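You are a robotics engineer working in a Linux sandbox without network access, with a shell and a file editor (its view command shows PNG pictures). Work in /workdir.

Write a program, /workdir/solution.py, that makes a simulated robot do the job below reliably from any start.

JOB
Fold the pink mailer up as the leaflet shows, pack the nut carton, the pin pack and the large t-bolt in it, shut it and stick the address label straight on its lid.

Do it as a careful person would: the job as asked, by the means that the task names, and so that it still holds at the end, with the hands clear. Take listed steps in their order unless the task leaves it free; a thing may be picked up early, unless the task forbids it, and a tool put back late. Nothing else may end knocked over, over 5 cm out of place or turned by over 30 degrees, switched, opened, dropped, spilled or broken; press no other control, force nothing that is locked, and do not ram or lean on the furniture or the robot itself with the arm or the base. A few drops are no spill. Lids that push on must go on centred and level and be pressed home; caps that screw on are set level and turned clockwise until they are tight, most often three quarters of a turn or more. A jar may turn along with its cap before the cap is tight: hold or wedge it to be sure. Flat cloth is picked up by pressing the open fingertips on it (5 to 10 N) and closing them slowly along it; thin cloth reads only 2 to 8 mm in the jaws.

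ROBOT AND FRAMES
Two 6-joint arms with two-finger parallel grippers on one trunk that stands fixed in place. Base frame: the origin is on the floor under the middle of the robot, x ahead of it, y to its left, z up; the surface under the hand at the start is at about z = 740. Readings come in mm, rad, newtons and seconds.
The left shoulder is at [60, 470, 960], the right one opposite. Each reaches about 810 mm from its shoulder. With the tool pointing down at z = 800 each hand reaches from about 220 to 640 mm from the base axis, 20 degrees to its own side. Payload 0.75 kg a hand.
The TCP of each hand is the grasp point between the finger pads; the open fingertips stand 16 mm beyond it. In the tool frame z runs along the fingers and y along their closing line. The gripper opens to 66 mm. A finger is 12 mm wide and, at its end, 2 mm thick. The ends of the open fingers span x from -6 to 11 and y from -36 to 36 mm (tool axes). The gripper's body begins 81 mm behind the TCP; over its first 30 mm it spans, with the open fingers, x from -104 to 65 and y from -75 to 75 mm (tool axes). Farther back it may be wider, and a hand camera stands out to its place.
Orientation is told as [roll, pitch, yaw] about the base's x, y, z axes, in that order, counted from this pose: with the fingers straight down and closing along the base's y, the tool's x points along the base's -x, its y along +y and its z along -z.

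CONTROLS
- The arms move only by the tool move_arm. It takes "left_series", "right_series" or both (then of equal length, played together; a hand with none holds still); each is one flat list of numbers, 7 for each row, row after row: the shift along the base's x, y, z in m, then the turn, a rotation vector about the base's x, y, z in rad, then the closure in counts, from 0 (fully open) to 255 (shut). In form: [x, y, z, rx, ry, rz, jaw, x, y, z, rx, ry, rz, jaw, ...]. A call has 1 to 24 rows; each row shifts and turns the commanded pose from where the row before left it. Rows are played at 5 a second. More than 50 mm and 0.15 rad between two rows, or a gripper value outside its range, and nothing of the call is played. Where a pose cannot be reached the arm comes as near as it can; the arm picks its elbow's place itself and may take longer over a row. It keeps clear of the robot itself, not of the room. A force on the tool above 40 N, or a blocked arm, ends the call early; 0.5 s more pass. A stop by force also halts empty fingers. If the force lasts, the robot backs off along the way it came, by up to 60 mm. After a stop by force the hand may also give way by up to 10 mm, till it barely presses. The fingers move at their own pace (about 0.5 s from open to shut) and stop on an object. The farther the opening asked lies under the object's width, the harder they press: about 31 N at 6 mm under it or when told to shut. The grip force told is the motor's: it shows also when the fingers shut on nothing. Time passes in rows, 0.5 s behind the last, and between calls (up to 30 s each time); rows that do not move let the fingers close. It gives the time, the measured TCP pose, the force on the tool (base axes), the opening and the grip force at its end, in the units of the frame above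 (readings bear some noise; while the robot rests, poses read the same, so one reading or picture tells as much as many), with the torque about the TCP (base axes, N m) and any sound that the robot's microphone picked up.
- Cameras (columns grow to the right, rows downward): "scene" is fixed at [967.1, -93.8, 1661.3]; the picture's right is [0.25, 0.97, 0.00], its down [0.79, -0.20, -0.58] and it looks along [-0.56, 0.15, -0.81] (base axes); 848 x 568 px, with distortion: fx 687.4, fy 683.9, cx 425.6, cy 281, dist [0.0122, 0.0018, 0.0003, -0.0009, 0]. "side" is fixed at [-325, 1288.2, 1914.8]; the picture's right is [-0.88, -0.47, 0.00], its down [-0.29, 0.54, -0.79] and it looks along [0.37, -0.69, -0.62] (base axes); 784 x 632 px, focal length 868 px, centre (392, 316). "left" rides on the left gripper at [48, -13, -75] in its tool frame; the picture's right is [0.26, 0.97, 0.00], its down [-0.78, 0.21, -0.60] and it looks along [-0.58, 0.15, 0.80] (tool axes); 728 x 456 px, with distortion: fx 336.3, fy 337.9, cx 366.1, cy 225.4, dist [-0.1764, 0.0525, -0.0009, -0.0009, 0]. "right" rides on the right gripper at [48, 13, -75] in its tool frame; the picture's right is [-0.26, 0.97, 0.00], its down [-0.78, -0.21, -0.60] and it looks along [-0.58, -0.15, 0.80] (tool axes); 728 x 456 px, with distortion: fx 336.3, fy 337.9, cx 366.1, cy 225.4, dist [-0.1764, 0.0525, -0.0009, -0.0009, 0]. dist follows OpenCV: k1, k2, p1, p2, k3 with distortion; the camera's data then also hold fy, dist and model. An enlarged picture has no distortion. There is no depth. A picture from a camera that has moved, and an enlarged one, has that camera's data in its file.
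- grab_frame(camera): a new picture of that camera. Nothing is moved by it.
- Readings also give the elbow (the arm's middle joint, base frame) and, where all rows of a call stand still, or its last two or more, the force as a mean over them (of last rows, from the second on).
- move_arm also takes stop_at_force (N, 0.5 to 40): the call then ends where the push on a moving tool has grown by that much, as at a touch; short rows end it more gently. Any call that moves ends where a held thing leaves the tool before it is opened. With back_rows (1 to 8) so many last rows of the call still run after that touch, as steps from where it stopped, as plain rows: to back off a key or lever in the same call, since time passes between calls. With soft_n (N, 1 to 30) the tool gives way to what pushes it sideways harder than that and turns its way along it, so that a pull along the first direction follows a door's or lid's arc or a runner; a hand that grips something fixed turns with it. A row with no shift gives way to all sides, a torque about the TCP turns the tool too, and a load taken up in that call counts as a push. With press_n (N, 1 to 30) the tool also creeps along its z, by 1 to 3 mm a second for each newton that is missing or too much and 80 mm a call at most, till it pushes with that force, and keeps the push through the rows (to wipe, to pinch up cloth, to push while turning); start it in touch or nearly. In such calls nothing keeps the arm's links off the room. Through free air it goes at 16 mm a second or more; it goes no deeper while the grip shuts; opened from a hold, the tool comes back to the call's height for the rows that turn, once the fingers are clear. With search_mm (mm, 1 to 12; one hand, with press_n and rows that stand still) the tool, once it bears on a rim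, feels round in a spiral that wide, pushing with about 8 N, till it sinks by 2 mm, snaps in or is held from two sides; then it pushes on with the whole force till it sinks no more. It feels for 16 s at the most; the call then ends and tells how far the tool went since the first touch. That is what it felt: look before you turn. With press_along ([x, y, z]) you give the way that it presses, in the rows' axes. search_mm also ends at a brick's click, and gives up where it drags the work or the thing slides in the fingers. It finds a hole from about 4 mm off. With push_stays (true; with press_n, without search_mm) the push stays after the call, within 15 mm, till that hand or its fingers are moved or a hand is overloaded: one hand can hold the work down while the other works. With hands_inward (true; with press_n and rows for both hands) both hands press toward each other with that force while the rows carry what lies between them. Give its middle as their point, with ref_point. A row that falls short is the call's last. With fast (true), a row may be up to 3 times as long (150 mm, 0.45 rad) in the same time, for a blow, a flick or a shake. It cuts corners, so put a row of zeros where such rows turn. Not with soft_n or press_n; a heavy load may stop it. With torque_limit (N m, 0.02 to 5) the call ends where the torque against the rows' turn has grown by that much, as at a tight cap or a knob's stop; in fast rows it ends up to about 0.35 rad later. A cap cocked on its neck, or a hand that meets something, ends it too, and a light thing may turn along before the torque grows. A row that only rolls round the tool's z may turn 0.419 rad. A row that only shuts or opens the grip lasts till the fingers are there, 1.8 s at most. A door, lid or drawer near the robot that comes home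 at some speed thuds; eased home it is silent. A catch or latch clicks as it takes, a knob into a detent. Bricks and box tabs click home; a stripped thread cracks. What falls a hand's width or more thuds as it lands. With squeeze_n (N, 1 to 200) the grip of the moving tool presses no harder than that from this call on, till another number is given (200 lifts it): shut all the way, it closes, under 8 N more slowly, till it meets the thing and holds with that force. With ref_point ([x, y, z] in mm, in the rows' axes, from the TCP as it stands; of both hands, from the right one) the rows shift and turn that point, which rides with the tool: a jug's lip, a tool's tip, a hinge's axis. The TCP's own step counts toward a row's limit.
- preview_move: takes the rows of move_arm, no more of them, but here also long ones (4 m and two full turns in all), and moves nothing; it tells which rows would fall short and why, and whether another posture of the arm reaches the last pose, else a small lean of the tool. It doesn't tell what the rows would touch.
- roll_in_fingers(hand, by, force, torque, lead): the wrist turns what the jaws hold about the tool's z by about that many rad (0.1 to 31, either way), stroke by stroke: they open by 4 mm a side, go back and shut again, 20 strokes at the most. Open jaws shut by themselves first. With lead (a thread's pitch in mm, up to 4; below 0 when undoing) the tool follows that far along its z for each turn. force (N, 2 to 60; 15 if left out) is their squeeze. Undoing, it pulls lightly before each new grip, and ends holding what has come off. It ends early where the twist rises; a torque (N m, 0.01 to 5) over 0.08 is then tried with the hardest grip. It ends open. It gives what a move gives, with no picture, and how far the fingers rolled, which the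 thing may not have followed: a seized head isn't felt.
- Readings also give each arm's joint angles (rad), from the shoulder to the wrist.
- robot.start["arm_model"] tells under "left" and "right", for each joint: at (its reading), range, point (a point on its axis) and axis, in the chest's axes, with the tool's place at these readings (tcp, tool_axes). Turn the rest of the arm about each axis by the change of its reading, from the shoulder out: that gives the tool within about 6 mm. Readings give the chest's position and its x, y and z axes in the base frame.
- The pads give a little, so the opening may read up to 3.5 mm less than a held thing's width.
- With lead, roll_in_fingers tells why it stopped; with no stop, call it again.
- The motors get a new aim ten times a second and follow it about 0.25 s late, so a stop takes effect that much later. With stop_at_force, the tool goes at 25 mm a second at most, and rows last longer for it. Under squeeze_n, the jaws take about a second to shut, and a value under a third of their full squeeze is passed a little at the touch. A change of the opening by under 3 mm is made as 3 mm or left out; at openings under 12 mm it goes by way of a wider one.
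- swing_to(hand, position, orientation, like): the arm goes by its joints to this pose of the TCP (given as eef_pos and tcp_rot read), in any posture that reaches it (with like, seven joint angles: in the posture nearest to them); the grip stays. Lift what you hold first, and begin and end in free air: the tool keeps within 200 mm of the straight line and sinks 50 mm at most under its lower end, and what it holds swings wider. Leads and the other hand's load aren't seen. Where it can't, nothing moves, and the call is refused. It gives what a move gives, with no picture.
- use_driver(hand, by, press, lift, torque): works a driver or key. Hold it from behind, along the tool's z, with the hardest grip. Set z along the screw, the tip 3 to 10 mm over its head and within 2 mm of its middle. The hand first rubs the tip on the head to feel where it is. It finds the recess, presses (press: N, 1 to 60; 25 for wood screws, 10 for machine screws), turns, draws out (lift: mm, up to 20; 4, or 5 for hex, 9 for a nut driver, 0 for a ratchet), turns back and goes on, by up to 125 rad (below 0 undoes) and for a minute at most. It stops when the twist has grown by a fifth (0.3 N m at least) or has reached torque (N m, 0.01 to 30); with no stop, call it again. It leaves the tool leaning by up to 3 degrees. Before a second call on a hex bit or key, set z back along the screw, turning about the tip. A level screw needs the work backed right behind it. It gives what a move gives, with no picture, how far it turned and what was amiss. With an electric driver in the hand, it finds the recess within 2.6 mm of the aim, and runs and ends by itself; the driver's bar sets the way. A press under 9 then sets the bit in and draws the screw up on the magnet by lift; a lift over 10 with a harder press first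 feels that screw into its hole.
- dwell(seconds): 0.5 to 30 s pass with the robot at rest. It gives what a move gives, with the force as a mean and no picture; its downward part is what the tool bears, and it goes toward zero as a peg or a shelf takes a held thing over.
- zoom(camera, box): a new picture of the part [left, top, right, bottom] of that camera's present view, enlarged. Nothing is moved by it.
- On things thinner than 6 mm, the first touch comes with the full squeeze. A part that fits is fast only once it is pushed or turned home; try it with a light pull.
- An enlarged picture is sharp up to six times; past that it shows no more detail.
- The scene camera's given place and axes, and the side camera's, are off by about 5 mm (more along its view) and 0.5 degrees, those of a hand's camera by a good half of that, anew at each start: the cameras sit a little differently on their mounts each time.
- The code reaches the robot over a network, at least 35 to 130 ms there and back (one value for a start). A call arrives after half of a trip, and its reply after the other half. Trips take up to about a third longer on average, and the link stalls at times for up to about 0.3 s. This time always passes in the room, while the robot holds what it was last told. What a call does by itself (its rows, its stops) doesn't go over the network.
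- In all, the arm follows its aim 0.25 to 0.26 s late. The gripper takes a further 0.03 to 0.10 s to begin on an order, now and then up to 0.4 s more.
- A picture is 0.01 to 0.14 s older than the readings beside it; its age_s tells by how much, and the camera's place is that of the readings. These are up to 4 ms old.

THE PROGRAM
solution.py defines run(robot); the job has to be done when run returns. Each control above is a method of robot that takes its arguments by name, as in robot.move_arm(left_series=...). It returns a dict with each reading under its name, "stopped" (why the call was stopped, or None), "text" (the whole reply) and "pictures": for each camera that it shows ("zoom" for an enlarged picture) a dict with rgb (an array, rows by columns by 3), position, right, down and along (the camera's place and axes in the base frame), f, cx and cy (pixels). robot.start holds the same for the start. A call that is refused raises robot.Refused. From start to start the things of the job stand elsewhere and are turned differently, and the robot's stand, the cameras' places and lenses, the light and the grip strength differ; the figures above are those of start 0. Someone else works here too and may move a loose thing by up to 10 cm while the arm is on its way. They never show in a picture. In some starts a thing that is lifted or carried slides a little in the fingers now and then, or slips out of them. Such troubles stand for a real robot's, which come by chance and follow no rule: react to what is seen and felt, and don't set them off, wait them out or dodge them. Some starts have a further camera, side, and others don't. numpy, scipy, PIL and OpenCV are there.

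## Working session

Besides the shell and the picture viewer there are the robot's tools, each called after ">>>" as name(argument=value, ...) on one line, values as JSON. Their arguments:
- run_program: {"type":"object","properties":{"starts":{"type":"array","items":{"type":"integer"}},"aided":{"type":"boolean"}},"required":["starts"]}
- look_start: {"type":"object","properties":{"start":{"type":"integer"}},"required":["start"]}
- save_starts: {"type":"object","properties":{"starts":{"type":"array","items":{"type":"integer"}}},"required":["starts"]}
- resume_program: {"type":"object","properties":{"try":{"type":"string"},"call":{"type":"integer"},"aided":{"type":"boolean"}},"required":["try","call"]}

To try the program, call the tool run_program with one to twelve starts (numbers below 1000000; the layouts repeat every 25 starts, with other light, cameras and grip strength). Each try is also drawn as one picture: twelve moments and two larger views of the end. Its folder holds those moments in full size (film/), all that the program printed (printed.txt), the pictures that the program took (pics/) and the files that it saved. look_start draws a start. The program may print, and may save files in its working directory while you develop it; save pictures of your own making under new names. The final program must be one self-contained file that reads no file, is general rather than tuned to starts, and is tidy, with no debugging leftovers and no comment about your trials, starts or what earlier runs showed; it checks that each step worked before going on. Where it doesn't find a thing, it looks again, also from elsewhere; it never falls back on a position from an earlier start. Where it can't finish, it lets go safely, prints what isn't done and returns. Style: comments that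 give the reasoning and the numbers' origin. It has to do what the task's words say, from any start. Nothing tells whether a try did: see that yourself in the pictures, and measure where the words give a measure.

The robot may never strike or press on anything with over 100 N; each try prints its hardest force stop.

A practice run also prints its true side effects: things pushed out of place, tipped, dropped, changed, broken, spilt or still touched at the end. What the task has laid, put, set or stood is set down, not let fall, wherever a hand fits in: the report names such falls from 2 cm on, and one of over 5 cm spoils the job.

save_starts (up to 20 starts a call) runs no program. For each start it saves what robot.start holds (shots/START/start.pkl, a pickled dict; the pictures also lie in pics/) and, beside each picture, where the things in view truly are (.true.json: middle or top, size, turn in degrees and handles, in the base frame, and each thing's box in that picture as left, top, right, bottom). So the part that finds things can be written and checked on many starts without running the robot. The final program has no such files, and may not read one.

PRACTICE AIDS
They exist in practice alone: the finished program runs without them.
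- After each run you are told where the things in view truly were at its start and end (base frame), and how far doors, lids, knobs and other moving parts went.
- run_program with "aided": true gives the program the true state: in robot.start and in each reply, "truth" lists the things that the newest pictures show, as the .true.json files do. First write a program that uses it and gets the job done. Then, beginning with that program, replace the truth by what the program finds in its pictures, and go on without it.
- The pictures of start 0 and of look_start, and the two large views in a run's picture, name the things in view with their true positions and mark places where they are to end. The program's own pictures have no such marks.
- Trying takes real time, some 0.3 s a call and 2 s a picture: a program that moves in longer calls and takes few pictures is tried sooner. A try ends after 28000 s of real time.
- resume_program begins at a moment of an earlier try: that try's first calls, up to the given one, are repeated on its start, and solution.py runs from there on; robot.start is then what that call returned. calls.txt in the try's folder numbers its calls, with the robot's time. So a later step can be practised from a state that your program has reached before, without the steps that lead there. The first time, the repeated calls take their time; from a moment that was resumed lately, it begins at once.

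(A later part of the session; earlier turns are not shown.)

View /workdir/v/a.png

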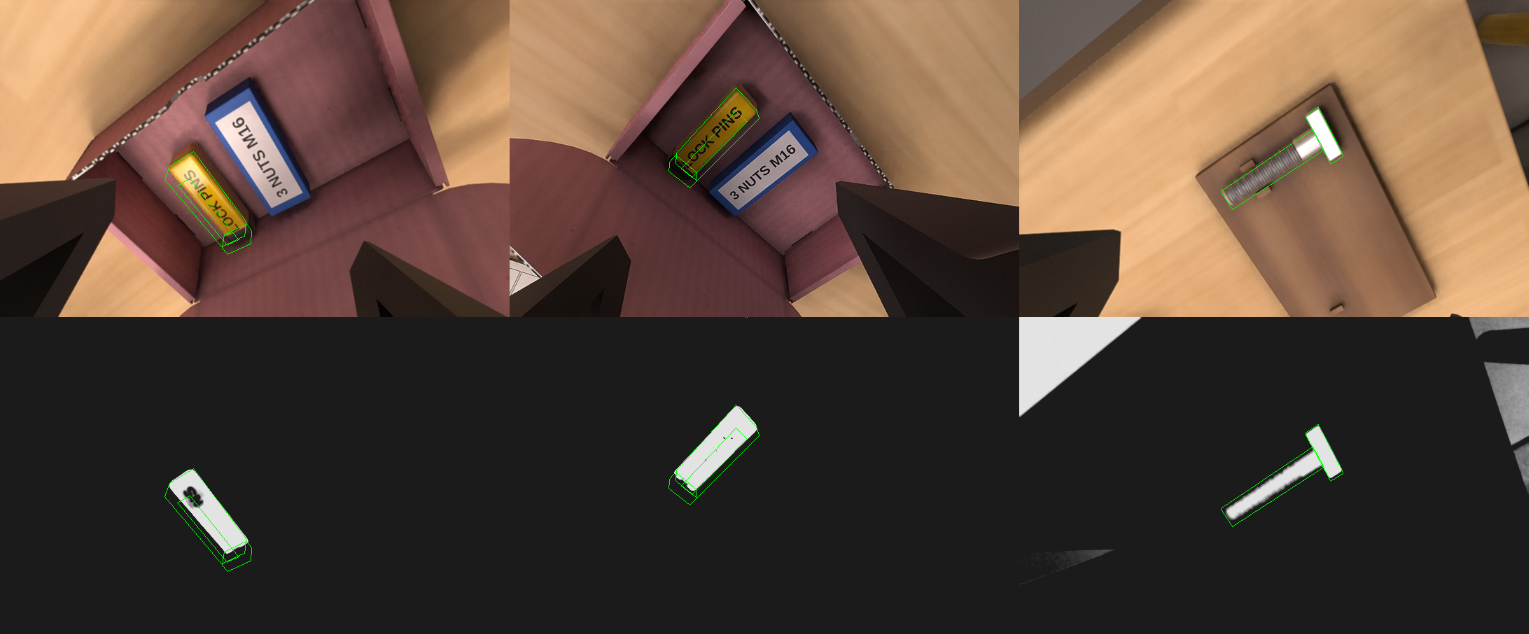

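```bash
cd /workdir; sed -n '1,/== raise the back\|== fold the left front ear/p' runs/070_start99/log.txt | grep -v "share\|^>>" | cut -c1-170 | head -130; grep "located" runs/070_start99/log.txt | cut -c1-100
```

```text
calibrated [2. 5. 3. 1. 3. 3. 1. 4. 5. 4. 3. 2. 3. 2.] [ 325.5 -200.6  740. ] -25.9
  38 located board [415.6 162.2 740. ] 264 None
  47 located label [ 402.4 -445.2  740. ] 325 None
   table [ 165. -720.] [757.5 407.5]
  54   94s seen (326.3 -200.8 -26.1)  sh [0.96, 0.9]
  PLACE [ 310. -110.] -32 edge 165.0 cpu 26
     plan mailer l ([-25.0, 120.0, 0.55, -0.45, 3.93], 0.8) ([165.0, -55.0, 0.15, 0.0, 3.14], 0.5)
  74  149s seen (309.5 -118.8 -29.7)  sh [0.96, 0.97]
     plan mailer l ([5.0, 115.0, 0.35, 0.0, 3.93], 0.1) ([5.0, -115.0, 0.15, 0.9, 3.14], 0.3)
  93  183s seen (312.2 -111.1 -30.5)  sh [0.95, 0.97]
  93 == lift the left inner 1
     plan left inner l ([0.0, 0.4, -1.0], 2.0)
       felt 0.7
       felt 1.4
 113  221s seen (314.9 -106.6 -30.5) li=16 sh [0.97, 0.98]
 113 == lift the right inner 1
     plan right inner r ([0.0, 0.4, -1.0], 0.8)
       felt 1.0
       felt 1.3
 135  260s seen (312.9 -109.5 -30.3) ri=8 sh [0.96, 0.97]
 135 == lift the right inner 2
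     plan right inner r ([0.0, 0.4, -1.0], 0.8)
       felt 1.1
       felt 0.9
 157  299s seen (312.6 -110.2 -30.5) ri=11 sh [0.96, 0.98]
 157 == lift the right inner 3
     plan right inner r ([0.0, 0.4, -1.0], 0.8)
       felt -0.1
       felt 1.4
   ! call 169 stopped in row 3 (right hand): the force on the tool passed its limit at 42 N (the readings are from after the stop); the commande
   trouble in pinch_lift 1834 ('l dP [1.4 1.8 5.2] F [ 1. -1.  0.] op 64.7', array([291.4, 126.8, 955.2])) ('r dP [0. 0. 0.] F [-4. -9. 39.] op 59.4', array([ 218.7, -261
 176  327s seen (325.1 -97.3 -31.2) ri=5 sh [0.97, 0.97]
 176 == lift the right inner 4
     plan right inner r ([0.0, 0.3, -1.0], 0.5)
       felt -0.5
       felt 0.4
   ! call 188 stopped in row 3 (right hand): the force on the tool passed its limit at 40 N (the readings are from after the stop); the commande
   trouble in pinch_lift 1834 ('l dP [1.4 1.8 5.2] F [ 0. -1. -1.] op 64.7', array([291.4, 126.8, 955.2])) ('r dP [0. 0. 0.] F [ -7. -10.  37.] op 61.1', array([ 229.2, -
 195  355s seen (331.9 -84.6 -33.3) ri=5 sh [0.97, 0.97]
 195 == lift the right inner 5
     plan right inner r ([0.0, 0.3, -1.0], 0.5)
       felt -0.8
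       felt 1.1
   ! call 206 stopped in row 4 (right hand): the force on the tool passed its limit at 40 N (the readings are from after the stop); the commande
   trouble in pinch_lift 1833 ('l dP [1.4 1.8 6. ] F [ 0. -1.  0.] op 64.7', array([291.4, 126.8, 956. ])) ('r dP [0. 0. 0.] F [0. 1. 4.] op 66.0', array([ 230.5, -228.6,
 213  383s seen (346.8 -73.6 -35.7) ri=7 sh [0.98, 0.95]
 213 == lift the right inner 6
     plan right inner r ([0.0, 0.2, -1.0], 0.2)
       felt 0.7
       felt 1.0
 235  422s seen (347.3 -73.4 -36.2) ri=25 sh [0.98, 0.96]
 235 == lift the front 1
     plan front r ([-40.0, 0.1, 1.0], 0.1)
       felt 0.5
       felt 0.1
 256  459s seen (346.2 -73.2 -35.8) front=3 sh [0.98, 0.97]
 256 == lift the front 2
     plan front r ([-40.0, 0.1, 1.0], 0.1)
       felt 0.2
       felt -0.1
 277  495s seen (344.5 -72.3 -35.8) front=4 sh [0.98, 0.96]
 277 == lift the front 3
     plan front r ([-40.0, 0.1, 1.0], 0.1)
       felt -0.1
       felt -0.2
 298  531s seen (344.4 -73.8 -35.4) front=3 sh [0.98, 0.97]
 298 == lift the front 4
     plan front r ([-40.0, 0.1, 1.0], 0.1)
       felt 0.3
       felt -0.1
 319  567s seen (343.0 -75.0 -35.4) front=1 sh [0.98, 0.97]
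 319 == lift the front 5
     plan front r ([-40.0, 0.1, 1.0], 0.1)
       felt -0.0
       felt 0.3
 339  602s seen (342.7 -74.8 -35.3) front=2 sh [0.98, 0.97]
 339 == lift the front 6
     plan front r ([-40.0, 0.1, 1.0], 0.1)
       felt -0.0
       felt -0.2
 360  638s seen (341.6 -74.0 -35.0) front=5 sh [0.97, 0.97]
 360 == lift the front 7
     plan front r ([-40.0, 0.1, 1.0], 0.1)
       felt 0.3
       felt 0.3
 381  674s seen (341.5 -74.8 -34.9) front=2 sh [0.97, 0.97]
 381 == lift the front 8
     plan front r ([-40.0, 0.1, 1.0], 0.1)
       felt 0.3
       felt 0.2
 400  709s seen (341.0 -75.2 -35.0) front=8 sh [0.98, 0.97]
 400 == fold the front 1
     plan front l ([-70.0, -0.4, 1.0], 1.1) ([22.0, -50.0, 0.15, 0.45, 3.14], 0.2)
 419  759s seen (343.2 -77.6 -36.8) front=87 lfe=-6 rfe=-7 sh [0.96, 0.97]
  PLACE [280. -70.] 8 edge 165.0 cpu 64
     plan mailer l ([5.0, 115.0, 0.35, 0.0, 3.93], 0.1) ([5.0, -115.0, 0.15, 0.45, 3.14], 0.2)
 437  808s seen (322.9 -71.7 -21.2)  sh [0.95, 0.97]
     plan mailer l ([5.0, 115.0, 0.15, 0.0, 4.71], 0.0) ([5.0, -115.0, 0.15, 0.45, 3.93], 0.1)
 460  846s seen (311.2 -66.7 -8.9)  sh [0.93, 0.97]
     plan mailer l ([5.0, 115.0, 0.15, 0.0, 4.71], 0.0) ([5.0, -115.0, 0.15, 0.45, 3.93], 0.1)
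 479  879s seen (293.3 -71.1 0.9)  sh [0.96, 0.97]
     plan mailer l ([5.0, 115.0, 0.15, 0.0, 4.71], 0.0) ([5.0, -115.0, 0.15, 0.45, 3.93], 0.1)
 498  911s seen (287.1 -67.2 4.2)  sh [0.96, 0.97]
     plan mailer l ([5.0, 115.0, 0.15, 0.0, 5.5], 0.0) ([5.0, -115.0, 0.15, 0.45, 3.93], 0.1)
 517  944s seen (282.1 -70.7 5.8)  sh [0.97, 0.97]
 517 == lift the left back ear 1
     plan left back ear r ([0.0, 0.3, -1.0], 2.2)
       felt 1.1
       felt 0.5
 538  979s seen (287.5 -76.5 7.7) lbe=2 sh [0.97, 0.97]
 538 == lift the left back ear 2
     plan left back ear r ([0.0, 0.3, -1.0], 1.8)
       felt 0.5
       felt 0.4
 558 1014s seen (293.3 -84.5 11.2) lbe=3 sh [0.96, 0.96]
 558 == lift the left back ear 3
     plan left back ear r ([0.0, 0.3, -1.0], 1.6)
       felt 0.1
       felt 0.3
 577 1047s seen (302.4 -101.1 16.8) lbe=8 sh [0.96, 0.96]
  PLACE [280. -70.] 8 edge 165.0 cpu 83
     plan mailer l ([5.0, 115.0, 0.15, 0.0, 5.5], 0.0) ([5.0, -115.0, 0.15, -0.45, 5.5], 0.1)
 596 1093s seen (276.9 -72.5 7.9)  sh [0.98, 0.97]
 596 == fold the left back ear 1
     plan left back ear l ([0.0, 0.2, 1.0], 1.0) ([30.0, -50.0, 0.75, 0.45, 3.93], 1.1)
 615 1133s seen (277.8 -70.9 7.9) lbe=8 sh [0.97, 0.97]
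 615 == fold the left back ear 2
     plan left back ear l ([0.0, 0.2, 1.0], 0.9) ([30.0, -50.0, 0.75, 0.45, 3.93], 1.1)
 634 1173s seen (277.7 -71.0 7.9) lbe=11 sh [0.97, 0.97]
 634 == fold the left back ear 3
  38 located board [415.6 162.2 740. ] 264 None
  47 located label [ 402.4 -445.2  740. ] 325 None
1013 located nut carton [397.4 165.4 752. ] 255 None
1015 located nut carton [395.7 163.2 752. ] 255 None
1030 located nut carton [374.4 -19.5 741.6] -5 None
1035 located pin pack [465.9 148.2 752. ] 76 None
1037 located board [400.9 159.4 740. ] 74 None
1039 located pin pack [466.3 147.9 752. ] 76 None
1041 located pin pack [464.6 145.2 752. ] 75 None
1056 located pin pack [374.5 -62.6 741.6] -4 None
1061 located large t-bolt [332.2 176.3 752. ] 67 None
1063 located large t-bolt [328.9 175.1 752. ] 67 None
1079 located large t-bolt [389.8  14.5 741.6] 350 None
1216 located label [ 402.7 -445.1  740. ] 326 None
```

```bash
cd /workdir; wc -l src/*.py; cat src/e_plan.py
```

```text
   209 src/a_geom.py
   249 src/b_rig.py
   135 src/c_flat.py
   110 src/d_mailer.py
   183 src/d_see.py
   267 src/e_plan.py
   211 src/e_things.py
   243 src/e_view.py
   634 src/f_fold.py
   259 src/g_pack.py
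   154 src/h_label.py
   266 src/i_main.py
   142 src/z_dev.py
  3062 total


# ---------------------------------------------------------------------------------------------
# Keeping clear. The hand is a set of solids measured on pictures of it, in the tool's x, its y and
# the distance behind the fingertips. Everything else is a cloud of points.
# ---------------------------------------------------------------------------------------------
HAND_BLOCKS = np.array([[(-25, -75, 87), (22, 75, 115)],  # rail
                        [(20, -25, 87), (64, 25, 110)],  # camera
                        [(-116, -23, 104), (-25, 23, 155)],  # bracket opposite the camera
                        [(-38, -36, 115), (36, 36, 245)]], float)  # wrist
FOREARM_RADIUS = 38.0
# The plate that the arms stand on overhangs the table up to x = 170; their feet taper upward from it.
PLATE = np.array([(x, y, z) for x, z in ((170, 775), (170, 803), (170, 833), (140, 833), (105, 833), (70, 833))
                  for y in range(-590, 591, 20)]
                 + [(60 + r * np.cos(a), y + r * np.sin(a), z) for r, z in ((85, 865), (70, 900), (55, 935))
                    for a in np.linspace(-1.6, 1.6, 11) for y in (-470, 470)], float)


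# The robot refuses poses in which it believes a hand to touch its body. That belief, as preview_move tells it,
# is met by these balls (x, y, depth from the fingertips, radius) on the hand as the motors read it: within
# 4 mm at the plate, and within 15 mm at the feet of the arms.
HAND_BALLS = np.array([(x, s * y, -depth, r) for s in (-1, 1) for x, y, depth, r in (
    (-3, 31, 11, 18), (-4, 38, 41, 26), (-4, 38, 70, 39), (-4, 54, 99, 31), (-75, 0, 141, 51), (38, 11, 105, 29))], float)


def believed_gap(hand, q):
    """How far the robot believes a hand to be from its plate and from the feet of its arms."""
    tcp, axes = forward(hand, q)
    x, y, z = (tcp + (HAND_BALLS[:, :3] + TIP) @ axes.T).T
    plate = np.hypot((x - 170).clip(0), (z - 823).clip(0))
    foot = np.hypot(x - 60, np.abs(y) - 470) - np.interp(z, (865, 935), (102, 72))
    return (np.minimum(plate, foot) - HAND_BALLS[:, 3]).min()


def finger_size(depth):
    """Half the width and the thickness of a finger, so far behind its tip."""
    return np.minimum(5.5 + 0.36 * depth, 28), np.minimum(1.5 + 0.45 * depth, 26)


def block_rims(low, high, step):
    """Points round the sides of a block."""
    (x0, y0, z0), (x1, y1, z1) = low, high
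    ring = along_lines([(x0, y0), (x0, y1), (x1, y1), (x1, y0)], step)
    return np.vstack([np.column_stack([ring, np.full(len(ring), z)]) for z in np.linspace(z0, z1, int((z1 - z0) / 35) + 2)])


BODY_POINTS = np.vstack([block_rims(*block, 26) for block in HAND_BLOCKS])


def opening_at(jaw):
    return 66 * (1 - jaw / 255)


@functools.cache
def hand_points(opening):
    """Points on the hand in its own axes, from the fingertips."""
    fingers = [(i * finger_size(d)[0], j * (opening / 2 + finger_size(d)[1]), d)
               for d in (0, 14, 28, 42, 56, 70) for i in (-1, 0, 1) for j in (-1, 1)]
    return np.vstack([fingers, BODY_POINTS]) * (1, 1, -1)


def finger_solids(way):
    """The corners of a solid round each finger."""
    half = opening_at(way.jaw) / 2
    return [way.tip + np.array([(i * (finger_size(d)[0] + 2), s * (half + y), -d) for d in (-2, 30, 60, 80) for i in (-1, 1)
                                for y in (-2, finger_size(d)[1] + 2)]) @ way.axes.T for s in (-1, 1)]


def hand_gap(way, points):
    """The least distance from the hand to the points; below 0 where one lies inside it."""
    p = (points - way.tip) @ way.axes * (1, 1, -1)
    p = p[(np.abs(p - (-26, 0, 122)) < (140, 125, 175)).all(1)]
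    if not len(p):
        return 50.0
    out = np.maximum(HAND_BLOCKS[:, None, 0] - p, p - HAND_BLOCKS[:, None, 1])
    gap = (np.linalg.norm(out.clip(0), axis=2) + out.max(2).clip(max=0)).min()
    wide, thick = finger_size(p[:, 2])
    fingers = np.max([0.94 * (np.abs(p[:, 0]) - wide), -p[:, 2], p[:, 2] - 88,
                      0.91 * (np.abs(p[:, 1]) - opening_at(way.jaw) / 2 - thick)], 0)
    return min(gap, fingers.min(), 50.0)


class Posed:
    """An arm at a waypoint."""

    def __init__(self, arm, way, q):
        self.way, self.q = way, q
        elbow, wrist = chain(arm.hand, q + arm.offsets)[:2]
        self.forearm = wrist + arm.shift + np.outer(np.arange(9) / 8, elbow - wrist)
        self.points = way.tip + hand_points(round(opening_at(way.jaw))) @ way.axes.T
        self.load = way.tip + arm.load @ way.axes.T

    def gap_to(self, points):
        if not len(points):
            return 50.0
        return min(hand_gap(self.way, points), cdist(self.forearm, points).min() - FOREARM_RADIUS,
                   cdist(self.load, points).min(initial=60) - 4)

    def gap_to_arm(self, other):
        if cdist(self.points[::7], other.points[::7]).min() > 110:
            return 50.0
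        return min(self.gap_to(other.points), other.gap_to(self.points),
                   cdist(self.forearm, other.forearm).min() - 2 * FOREARM_RADIUS)


def posed_now(arm):
    return Posed(arm, Way(*arm.pose(), arm.goal.jaw), arm.q)


def lack(have, want):
    """0 where there is as much as wanted, 1 where there is none; it goes on rising from there."""
    return (max(want - have, 0) / want) ** 2


def follow(arm, ways):
    """The arm at each of the waypoints, and a cost for the worst posture; None where it cannot follow."""
    path, cost = [], 0.0
    for way in ways:
        q = arm.joints_for(way.tip, way.axes, path[-1] if path else None)
        if q is None or (spare := np.minimum(q - JOINT_MIN, JOINT_MAX - q) - 0.08).min() < 0:
            return None
        # A straight wrist or elbow makes the joints race, and near a limit the aim would pass it.
        cost = max(cost, 6 * lack(q[4], 0.55) + 6 * lack(q[2] - 0.25, 0.55) + 6 * lack(JOINT_MAX[4] - q[4], 0.3)
                   + 0.05 * q[3] ** 2 + 0.01 * q[5] ** 2
                   + 9 * lack(believed_gap(arm.hand, q) - 5, 15) + 5 * lack(spare[[0, 1, 3, 5]].min(), 0.3)
                   + sum(4 * lack(np.abs(q - refused).max(), 0.4) for refused in arm.refused))
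        path.append(q)
    return [Posed(arm, way, q) for way, q in zip(ways, path)], cost


# A stroke that costs 2 just grazes the card or passes a thing at 7 mm. Up to FAIR it is taken as it is.
FAIR, HOPELESS = 4.0, 11.0


class Choice:
    """An option for a stroke with its cost and the poses that it takes."""

    def __init__(self, cost, option, poses):
        self.cost, self.option, self.poses = cost, option, poses


class Stroke:
    """The options (cost, option) of a hand for a stroke, given as ways(option) -> waypoints. Cost is added
    for a poor posture and for coming near the table, the things on it and the given points of card.
    Card that the stroke takes along is in the way only of the waypoints before the one numbered `moves`."""

    def __init__(self, rig, hand, options, ways, card=(), moves=None):
        self.rig, self.hand, self.ways, self.card, self.moves = rig, hand, ways, card, moves
        self.options, self.known = sorted(options, key=lambda o: o[0]), {}

    def judge(self, cost, option):
        poses, posture = follow(self.rig[self.hand], self.ways(option)) or ([], np.inf)
        cost += posture
        # The first 36 points are the fingers, which may touch the table.
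        for weight, wanted, gaps in ((8, 15, (p.points[36:, 2].min() - TABLE for p in poses)),
                                     (2, 8, (p.gap_to(self.card) for p in poses[:self.moves])),
                                     (8, 15, (p.gap_to(self.rig.room.points) for p in poses))):
            if cost < HOPELESS:
                cost += weight * lack(min(gaps), wanted)
        return Choice(cost, option, poses)

    def best(self, others=(), count=1, limit=HOPELESS):
        """The cheapest choices, with cost added for coming near the given poses of the other arm."""
        best = []
        for i, (cost, option) in enumerate(self.options):
            if cost >= limit:
                break
            alone = self.known[i] = self.known.get(i) or self.judge(cost, option)
            cost = alone.cost
            for mine, other in ((mine, other) for mine in alone.poses[::-1] for other in others):
                if cost >= limit:
                    break
                cost = max(cost, alone.cost + 8 * lack(mine.gap_to_arm(other), 25))
            if cost < limit:
                best = sorted(best + [Choice(cost, option, alone.poses)], key=lambda c: c.cost)[:count]
                limit = best[-1].cost if len(best) == count else limit
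        return best


def best_stroke(rig, strokes, what, others=()):
    """The hand of the cheapest of the strokes, and how it is done."""
    plans = [(stroke.hand, plan) for stroke in strokes for plan in stroke.best(others, 1, rig.limit)]
    if not plans:
        raise Trouble(f'the hands cannot get at the {what}')
    hand, plan = min(plans, key=lambda each: each[1].cost)
    rig.cost = max(rig.cost, plan.cost)
    return hand, plan


def best_hand(rig, hands, options, ways, card, what, others=()):
    """The same for one stroke that any of the hands may do."""
    return best_stroke(rig, [Stroke(rig, hand, options, ways, card) for hand in hands], what, others)


def best_pair(rig, firsts, seconds, what):
    """The cheapest way to do one of the strokes `firsts` while the other hand does its stroke in `seconds`."""
    best, limit = None, rig.limit
    for hand, first in sorted(((s.hand, c) for s in firsts for c in s.best((), 8, limit)), key=lambda each: each[1].cost):
        for second in seconds[other_hand(hand)].best(first.poses, 1, limit - first.cost - 0.1):
            best, limit = (hand, first, second), first.cost + second.cost
    if best is None:
        raise Trouble(f'the hands cannot get at the {what}')
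    rig.cost = max(rig.cost, limit)
    return best


def other_hand(hand):
    return 'left' if hand == 'right' else 'right'


def is_easy(q):
    """The arm is aimed up to 20 mm beyond where it comes to rest, so elbow and wrist need some spare."""
    return q is not None and q[2] > 0.72 and 0.3 < q[4] < 1.95 and (q > JOINT_MIN + 0.1).all() and (q < JOINT_MAX - 0.1).all()


def travel(rig, hand, q, jaw=None, card=()):
    """Goes to the joint angles q through free air: straight in the joints where that is clear, else
    by way of higher places."""
    arm, other = rig[hand], posed_now(rig[other_hand(hand)])
    jaw = arm.goal.jaw if jaw is None else jaw
    start = arm.joints_for(arm.goal.tip, arm.goal.axes, arm.q)
    start = arm.q if start is None else start

    def raised(q, by):
        tip, axes = arm.pose(q)
        for share, inward in ((1, 0.3), (1, 0.7), (1, 1.2), (0.6, 1.2)):
            up = arm.joints_for(tip + share * by * (UP + inward * unit((shoulder(hand) - tip) * (0.3, 1, 0))), axes, q)
            if is_easy(up):
                return up
        return q

    def poses_on(corners):
        poses = []
        for a, b in zip(corners, corners[1:]):
            (p0, a0), (p1, a1) = arm.pose(a), arm.pose(b)
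            count = int(max(np.linalg.norm(p1 - p0) / 30, (np.abs(b - a) * (19, 19, 14, 9, 9, 9)).max())) + 1
            poses += [Posed(arm, Way(*arm.pose(x), jaw), x) for x in np.linspace(a, b, count + 1)[1:]]
        return poses

    def gaps(p):
        return vec(p.points[:, 2].min() - TABLE, p.gap_to(rig.room.points), p.gap_to_arm(other) - 10, p.gap_to(card) + 8,
                   believed_gap(hand, p.q))

    # 20 mm are wanted all round, but no more than there is at the two ends.
    wanted = np.minimum(20, np.minimum(*[gaps(Posed(arm, Way(*arm.pose(x), jaw), x)) for x in (start, q)]) - 2)
    routes = [[], [raised(start, 50), raised(q, 50)], [raised(start, 120), raised(q, 120)],
              [raised(start, 100), arm.lookout, raised(q, 100)], [raised(start, 190), raised(q, 190)]]
    best = None
    for route in routes:
        poses = poses_on([start, *route, q])
        spare = min((gaps(p) - wanted).min() for p in poses)
        if best is None or spare > best[0]:
            best = spare, poses
        if spare >= 0:
            break
    if best[0] < -12:
        raise Trouble(f'there is no clear way for the {hand} hand')
    rig.move({hand: [p.way for p in best[1]]}, step=48)


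def go_home(rig, hand, card=()):
    """Takes a hand to its lookout and opens it."""
    q = rig[hand].lookout
    if np.abs(q - rig[hand].q).max() > 0.1:
        travel(rig, hand, q, card=card)
    if rig[hand].goal.jaw != OPEN:
        rig.move({hand: Way(jaw=OPEN)}, rest=2)
```

```bash
cd /workdir; cat src/e_things.py; cat /tmp/t79.py
```

```text
# ---------------------------------------------------------------------------------------------
# Seeing the other things. Each is a few blocks with a colour, measured on pictures of it. It is
# searched for in a view from above, and then moved till it covers its colours in the pictures.
# ---------------------------------------------------------------------------------------------
def block_corners(low, high):
    return np.array([(x, y, z) for x in (low[0], high[0]) for y in (low[1], high[1]) for z in (low[2], high[2])], float)


class Thing:
    """parts: (colour or None for any, low corner, high corner), from the middle of the thing's foot.
    A later part hides an earlier one."""

    def __init__(self, name, *parts):
        self.name = name
        self.parts = [(colour, block_corners(low, high)) for colour, low, high in parts]
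        self.rims = np.vstack([block_rims(low, high, 15) for colour, low, high in parts if colour])
        self.middle = (self.rims.min(0) + self.rims.max(0)) / 2


class Item(Thing):
    """It is gripped `balance` from its middle, where it is `waist` wide, with `squeeze` N, and goes
    into the box `place` to the left of the middle."""

    def __init__(self, name, waist, balance, squeeze, place, *parts):
        super().__init__(name, *parts)
        self.waist, self.balance, self.squeeze, self.place = waist, balance, squeeze, place


# The places lie side by side with room for a finger between them. Light packs get a light grip.
ITEMS = [Item('nut carton', 30, 0, 8, 0, ('blue', (-39, -15, 0), (39, 15, 17)), (None, (-34, -12, 17), (34, 12, 17))),
         Item('pin pack', 20, 3, 8, -43, ('yellow', (-35, -10, 0), (27, 10, 17)), ('grey', (28, -10, 2), (35, 10, 17)),
              (None, (-28, -5, 18), (27, 5, 18))),
         Item('large t-bolt', 16, 9, 25, 42, ('steel', (-45, -7.5, 6), (35, 7.5, 10)), ('steel', (35, -17, 1), (45, 17, 15)))]
BOARD = Thing('board', ('brown', (-60, -95, 0), (60, 95, 12)), (None, (-42, -82, 12), (42, 82, 12)))
# The origin of the feeder lies under the middle of the label's free end.
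FEEDER = Thing('label', ('grey', (23, -59, 0), (143, 59, 65)), ('dark', (34, -58, 75), (138, 58, 75)),
               ('white', (0, -30, 75), (80, 30, 75)), (None, (5, -26, 75), (76, 26, 75)))

# The table from above is a grid of cells with this side; CELLS holds the x and y of each.
CELL = 2.5
CELLS = np.stack(np.meshgrid(np.arange(130, 760, CELL), np.arange(-720, 720, CELL), indexing='ij'), -1)


def on_cells(z):
    return np.dstack([CELLS, np.full(CELLS.shape[:2], z)])


class View:
    """A picture from a hand. For each colour it holds 100 where a pixel has it, -100 where it has not, and
    0 where the fingers are or, if the corners of the box's mouth are given, outside that."""

    def __init__(self, camera, mouth=None):
        self.camera = camera = camera.plain()
        self.scale = camera.focal[0] / (camera.place[2] - TABLE)
        light, magenta, blue = colours(camera.rgb, 1.0).transpose(2, 0, 1)
        free = camera.unhidden()
        if mouth is not None:
            free &= cv2.fillConvexPoly(0 * free, convex(camera.project(mouth)), 1, shift=4)

        def above(values, limit, span):
            return np.clip((values - limit) / span, -1, 1)

        def square(mm):
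            return np.ones((int(mm * self.scale) | 1,) * 2, np.uint8)

        # Wood has blue at about -0.48 and grey things within 0.16 of 0. The board is 0.11 more magenta
        # than the table, and it and the feeder are 0.5 to 1.1 darker than the brightest thing nearby.
        plain = np.minimum(above(-magenta, -0.22, 0.08), above(magenta, -0.27, 0.08))
        grey = np.minimum(plain, above(-np.abs(blue - 0.04), -0.28, 0.1))
        wood = np.minimum(plain, above(-blue, 0.24, 0.1))
        shade = cv2.dilate(light, square(90)) - light
        table = np.median(np.append(magenta[(wood > 0.5) & (shade < 0.3) & (free > 0)], -0.08))
        brown = above((magenta - table) / 0.11 + shade / 0.8, 1.1, 0.4)
        # The white panel on the carton, inside its blue rim, must not pass for steel.
        carton = above(blue, 0.28, 0.12)
        steel = np.minimum(grey, above(light, 3.9, 0.3))
        if mouth is not None:
            # In the box steel mirrors the pink walls, but it is paler than they are.
            card = np.median(np.append(magenta[(magenta > 0.2) & (free > 0)], 0.37))
            steel = np.minimum(above(card - cv2.blur(magenta, square(4).shape), 0.09, 0.05), above(magenta, -0.2, 0.08))
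        steel = np.minimum(steel, -cv2.morphologyEx(carton, cv2.MORPH_CLOSE, square(30)))
        self.colours = {name: (100 * free * values).astype(np.int8) for name, values in dict(
            blue=carton, yellow=above(-magenta, 0.27, 0.08), grey=grey,
            steel=steel, brown=np.minimum(wood, brown), wood=wood,
            white=np.minimum(grey, above(-shade, -0.42, 0.2)), dark=np.minimum(grey, above(shade, 0.42, 0.2))).items()}

    def from_above(self, colour, z):
        """The map of a colour over the cells, for things at the height z."""
        return np.nan_to_num(sample(self.colours[colour] / np.float32(100), self.camera.project(on_cells(z))))

    def match(self, thing, frame):
        """Square millimetres of the thing that have its colours less those that have not, and all of them."""
        parts = [self.camera.project(frame(corners)) for _, corners in thing.parts]
        low = np.floor(np.vstack(parts).min(0)).clip(-400, 1200).astype(int)
        high = np.ceil(np.vstack(parts).max(0)).clip(-400, 1200).astype(int) + 1
        mask = np.zeros((high - low)[::-1], np.uint8)
        for i, pixels in enumerate(parts):
            cv2.fillConvexPoly(mask, convex(pixels - low), i + 1, shift=4)
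        (x0, y0), (x1, y1) = (np.clip(corner, 0, self.camera.rgb.shape[1::-1]) for corner in (low, high))
        shown, total = mask[y0 - low[1]:y1 - low[1], x0 - low[0]:x1 - low[0]], vec(0, 0)
        for i, (colour, _) in enumerate(thing.parts):
            if colour:
                total[1] += (mask == i + 1).sum()
                if x1 > x0 and y1 > y0:
                    total[0] += self.colours[colour][y0:y1, x0:x1][shown == i + 1].sum() / 100
        return total / self.scale ** 2


def mosaic(views, colour, z):
    """That map from several pictures together."""
    layers = [view.from_above(colour, z) for view in views]
    return np.sum(layers, 0) / np.abs(layers).sum(0).clip(1)


def search(thing, views, level, allowed):
    """The best place for a thing among the allowed cells. Its colour counts against it in a rim round
    it, so that large things of the same colour do not pass for it."""
    reach = int(np.linalg.norm(thing.rims[:, :2], axis=1).max() / CELL) + 7
    masks = np.zeros((2 * reach + 1,) * 2, np.uint8)
    for i, (_, corners) in enumerate(thing.parts):
        cv2.fillConvexPoly(masks, convex(corners[:, 1::-1] / CELL + reach), i + 1, shift=4)
    rim = cv2.dilate(masks, np.ones((13, 13))).astype(bool) & ~cv2.dilate(masks, np.ones((5, 5))).astype(bool)
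    patterns = {}
    for i, (colour, _) in enumerate(thing.parts):
        if colour:
            patterns[colour] = patterns.get(colour, 0) + np.float32(masks == i + 1)
    patterns[thing.parts[0][0]] -= np.float32(0.7 * rim * sum(p.sum() for p in patterns.values()) / rim.sum())
    maps = {colour: mosaic(views, colour, level + 1.7 * thing.middle[2]) for colour in patterns}
    best = -np.inf, None
    for yaw in range(0, 360, 10):
        spin = cv2.getRotationMatrix2D((reach, reach), yaw, 1)
        score = sum(cv2.filter2D(maps[colour], -1, cv2.warpAffine(pattern, spin, masks.shape), borderType=cv2.BORDER_CONSTANT)
                    for colour, pattern in patterns.items())
        cell = np.unravel_index(np.where(allowed, score, -np.inf).argmax(), score.shape)
        if score[cell] > best[0]:
            best = score[cell], Frame(*CELLS[cell], rad(yaw), level)
    return best[1]


def refine(thing, views, frame, level_too=False):
    """The thing's frame near a guess, and the share of it that has its colours in the best picture.
    Only a picture from close by tells its level, too."""
    def varied(x):
        return Frame(*(frame.origin[:2] + x[:2]), frame.yaw + x[2] / 50, frame.origin[2] + x[3:].sum())

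    views = [view for view in views if view.camera.shows(frame(thing.rims)).any()]
    if not views:
        return frame, 0.0
    for step in (4, 1.5):
        frame = varied(climb(lambda x: sum(view.match(thing, varied(x))[0] for view in views), 3 + level_too, step, 0.2))
    return frame, max(hit / (area + 1) for hit, area in (view.match(thing, frame) for view in views))


def cell_of(points):
    return (points[:, :2] - CELLS[0, 0]) / CELL


def footprint(points):
    """1 for each cell within the hull of the points."""
    cells = np.zeros(CELLS.shape[:2], np.uint8)
    return cv2.fillConvexPoly(cells, convex(cell_of(points)[:, ::-1]), 1, shift=4)


def table_top(views):
    """The cells of the table, as far as the pictures show it. Thin strips of its colour are other things."""
    bare = cv2.morphologyEx(np.uint8(mosaic(views, 'wood', TABLE) > 0.3), cv2.MORPH_OPEN, np.ones((13, 13)))
    _, parts, sizes, _ = cv2.connectedComponentsWithStats(cv2.dilate(bare, np.ones((5, 5))))
    large = (sizes[:, cv2.CC_STAT_AREA] > 0.1 * bare.sum())[parts] & (bare > 0)
    return footprint(CELLS[large]) if large.any() else bare


def find_clutter(views, known):
    """The cells beyond the work where no picture shows bare table, save for the known things: the leaflet."""
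    wood = np.array([view.from_above('wood', TABLE) for view in views])
    bare = cv2.morphologyEx(np.uint8(wood.max(0) > 0.5), cv2.MORPH_OPEN, np.ones((5, 5)))
    taken = (wood.min(0) < -0.5) & (bare == 0) & (CELLS[..., 0] > 480) & (np.abs(CELLS[..., 1]) < 370)
    for points in known:
        taken &= footprint(points) == 0
    return cv2.morphologyEx(np.uint8(taken), cv2.MORPH_OPEN, np.ones((11, 11)))


class Room:
    """All that the hands and the mailer have to keep clear of. frames tells where the things stand."""

    def __init__(self, frames, clutter=np.zeros(CELLS.shape[:2], np.uint8), table=np.uint8(CELLS[..., 0] > 170)):
        self.frames, self.clutter, self.table = frames, clutter, table
        self.edge, end = CELLS[table > 0, 0].min(), CELLS[table > 0, 1].max()
        solids = [frame(thing.rims) for thing, frame in frames.items()]
        # The clutter is taken for a wall on its near side, leaning back less than the leaflet does.
        walls = [(CELLS[column.argmax(), 0, 0] + 0.2 * z, y, TABLE + z) for column, y in zip(clutter.T[::8], CELLS[0, ::8, 1])
                 if column.any() for z in range(0, 300, 30)]
        # A stair rail stands some 130 mm beyond the left end of the table.
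        walls += [(x, end + 110, TABLE + z) for x in range(280, 620, 35) for z in range(40, 330, 35)]
        self.points = np.vstack([PLATE, walls, *solids])
        low = [footprint(points[points[:, 2] < TABLE + 70]) for points in solids]
        self.gaps = [CELL * cv2.distanceTransform(np.uint8(cells == 0), cv2.DIST_L2, 5).clip(max=999)
                     for cells in (sum(low, 0 * clutter), clutter)]

    def having(self, thing, frame):
        return Room({**self.frames, thing: frame}, self.clutter, self.table)

    def without(self, *things):
        return Room({thing: frame for thing, frame in self.frames.items() if thing not in things}, self.clutter, self.table)

    def gap(self, points):
        """How far the points are from the things and the clutter, seen from above."""
        height = points[:, 2:] - TABLE
        return min(gaps[tuple(np.round(cell_of(p)).astype(int).clip(0, np.subtract(gaps.shape, 1)).T)].min()
                   for gaps, p in zip(self.gaps, (points[height[:, 0] < 85], points - height * (0.2, 0, 0))))
from st import *
rig,M=load('070_start79',548)
print(rig.room.frames.keys(), [ (t.name,f.origin.round(),round(np.degrees(f.yaw))) for t,f in rig.room.frames.items()])
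r=Rehearsal(rig,M.frame,HOPELESS)
_mv=Rig.move
card=M.cloud()
def mv(s,paths,*a,**k):
    f=sys._getframe(1)
    if f.f_code.co_name=='travel':
        for h,ways in paths.items():
            print('travel from',sys._getframe(2).f_code.co_name,sys._getframe(2).f_lineno,h,len(ways))
            arm=s[h]; q=arm.q
            for w in ways:
                q=arm.joints_for(w.tip,w.axes,q); p=Posed(arm,w,q)
                print('   ',w.tip.round(),q.round(2),'card %.0f room %.0f'%(p.gap_to(card),p.gap_to(s.room.points)))
    return _mv(s,paths,*a,**k)
Rig.move=mv
pack(r,M,ITEMS[2])
```

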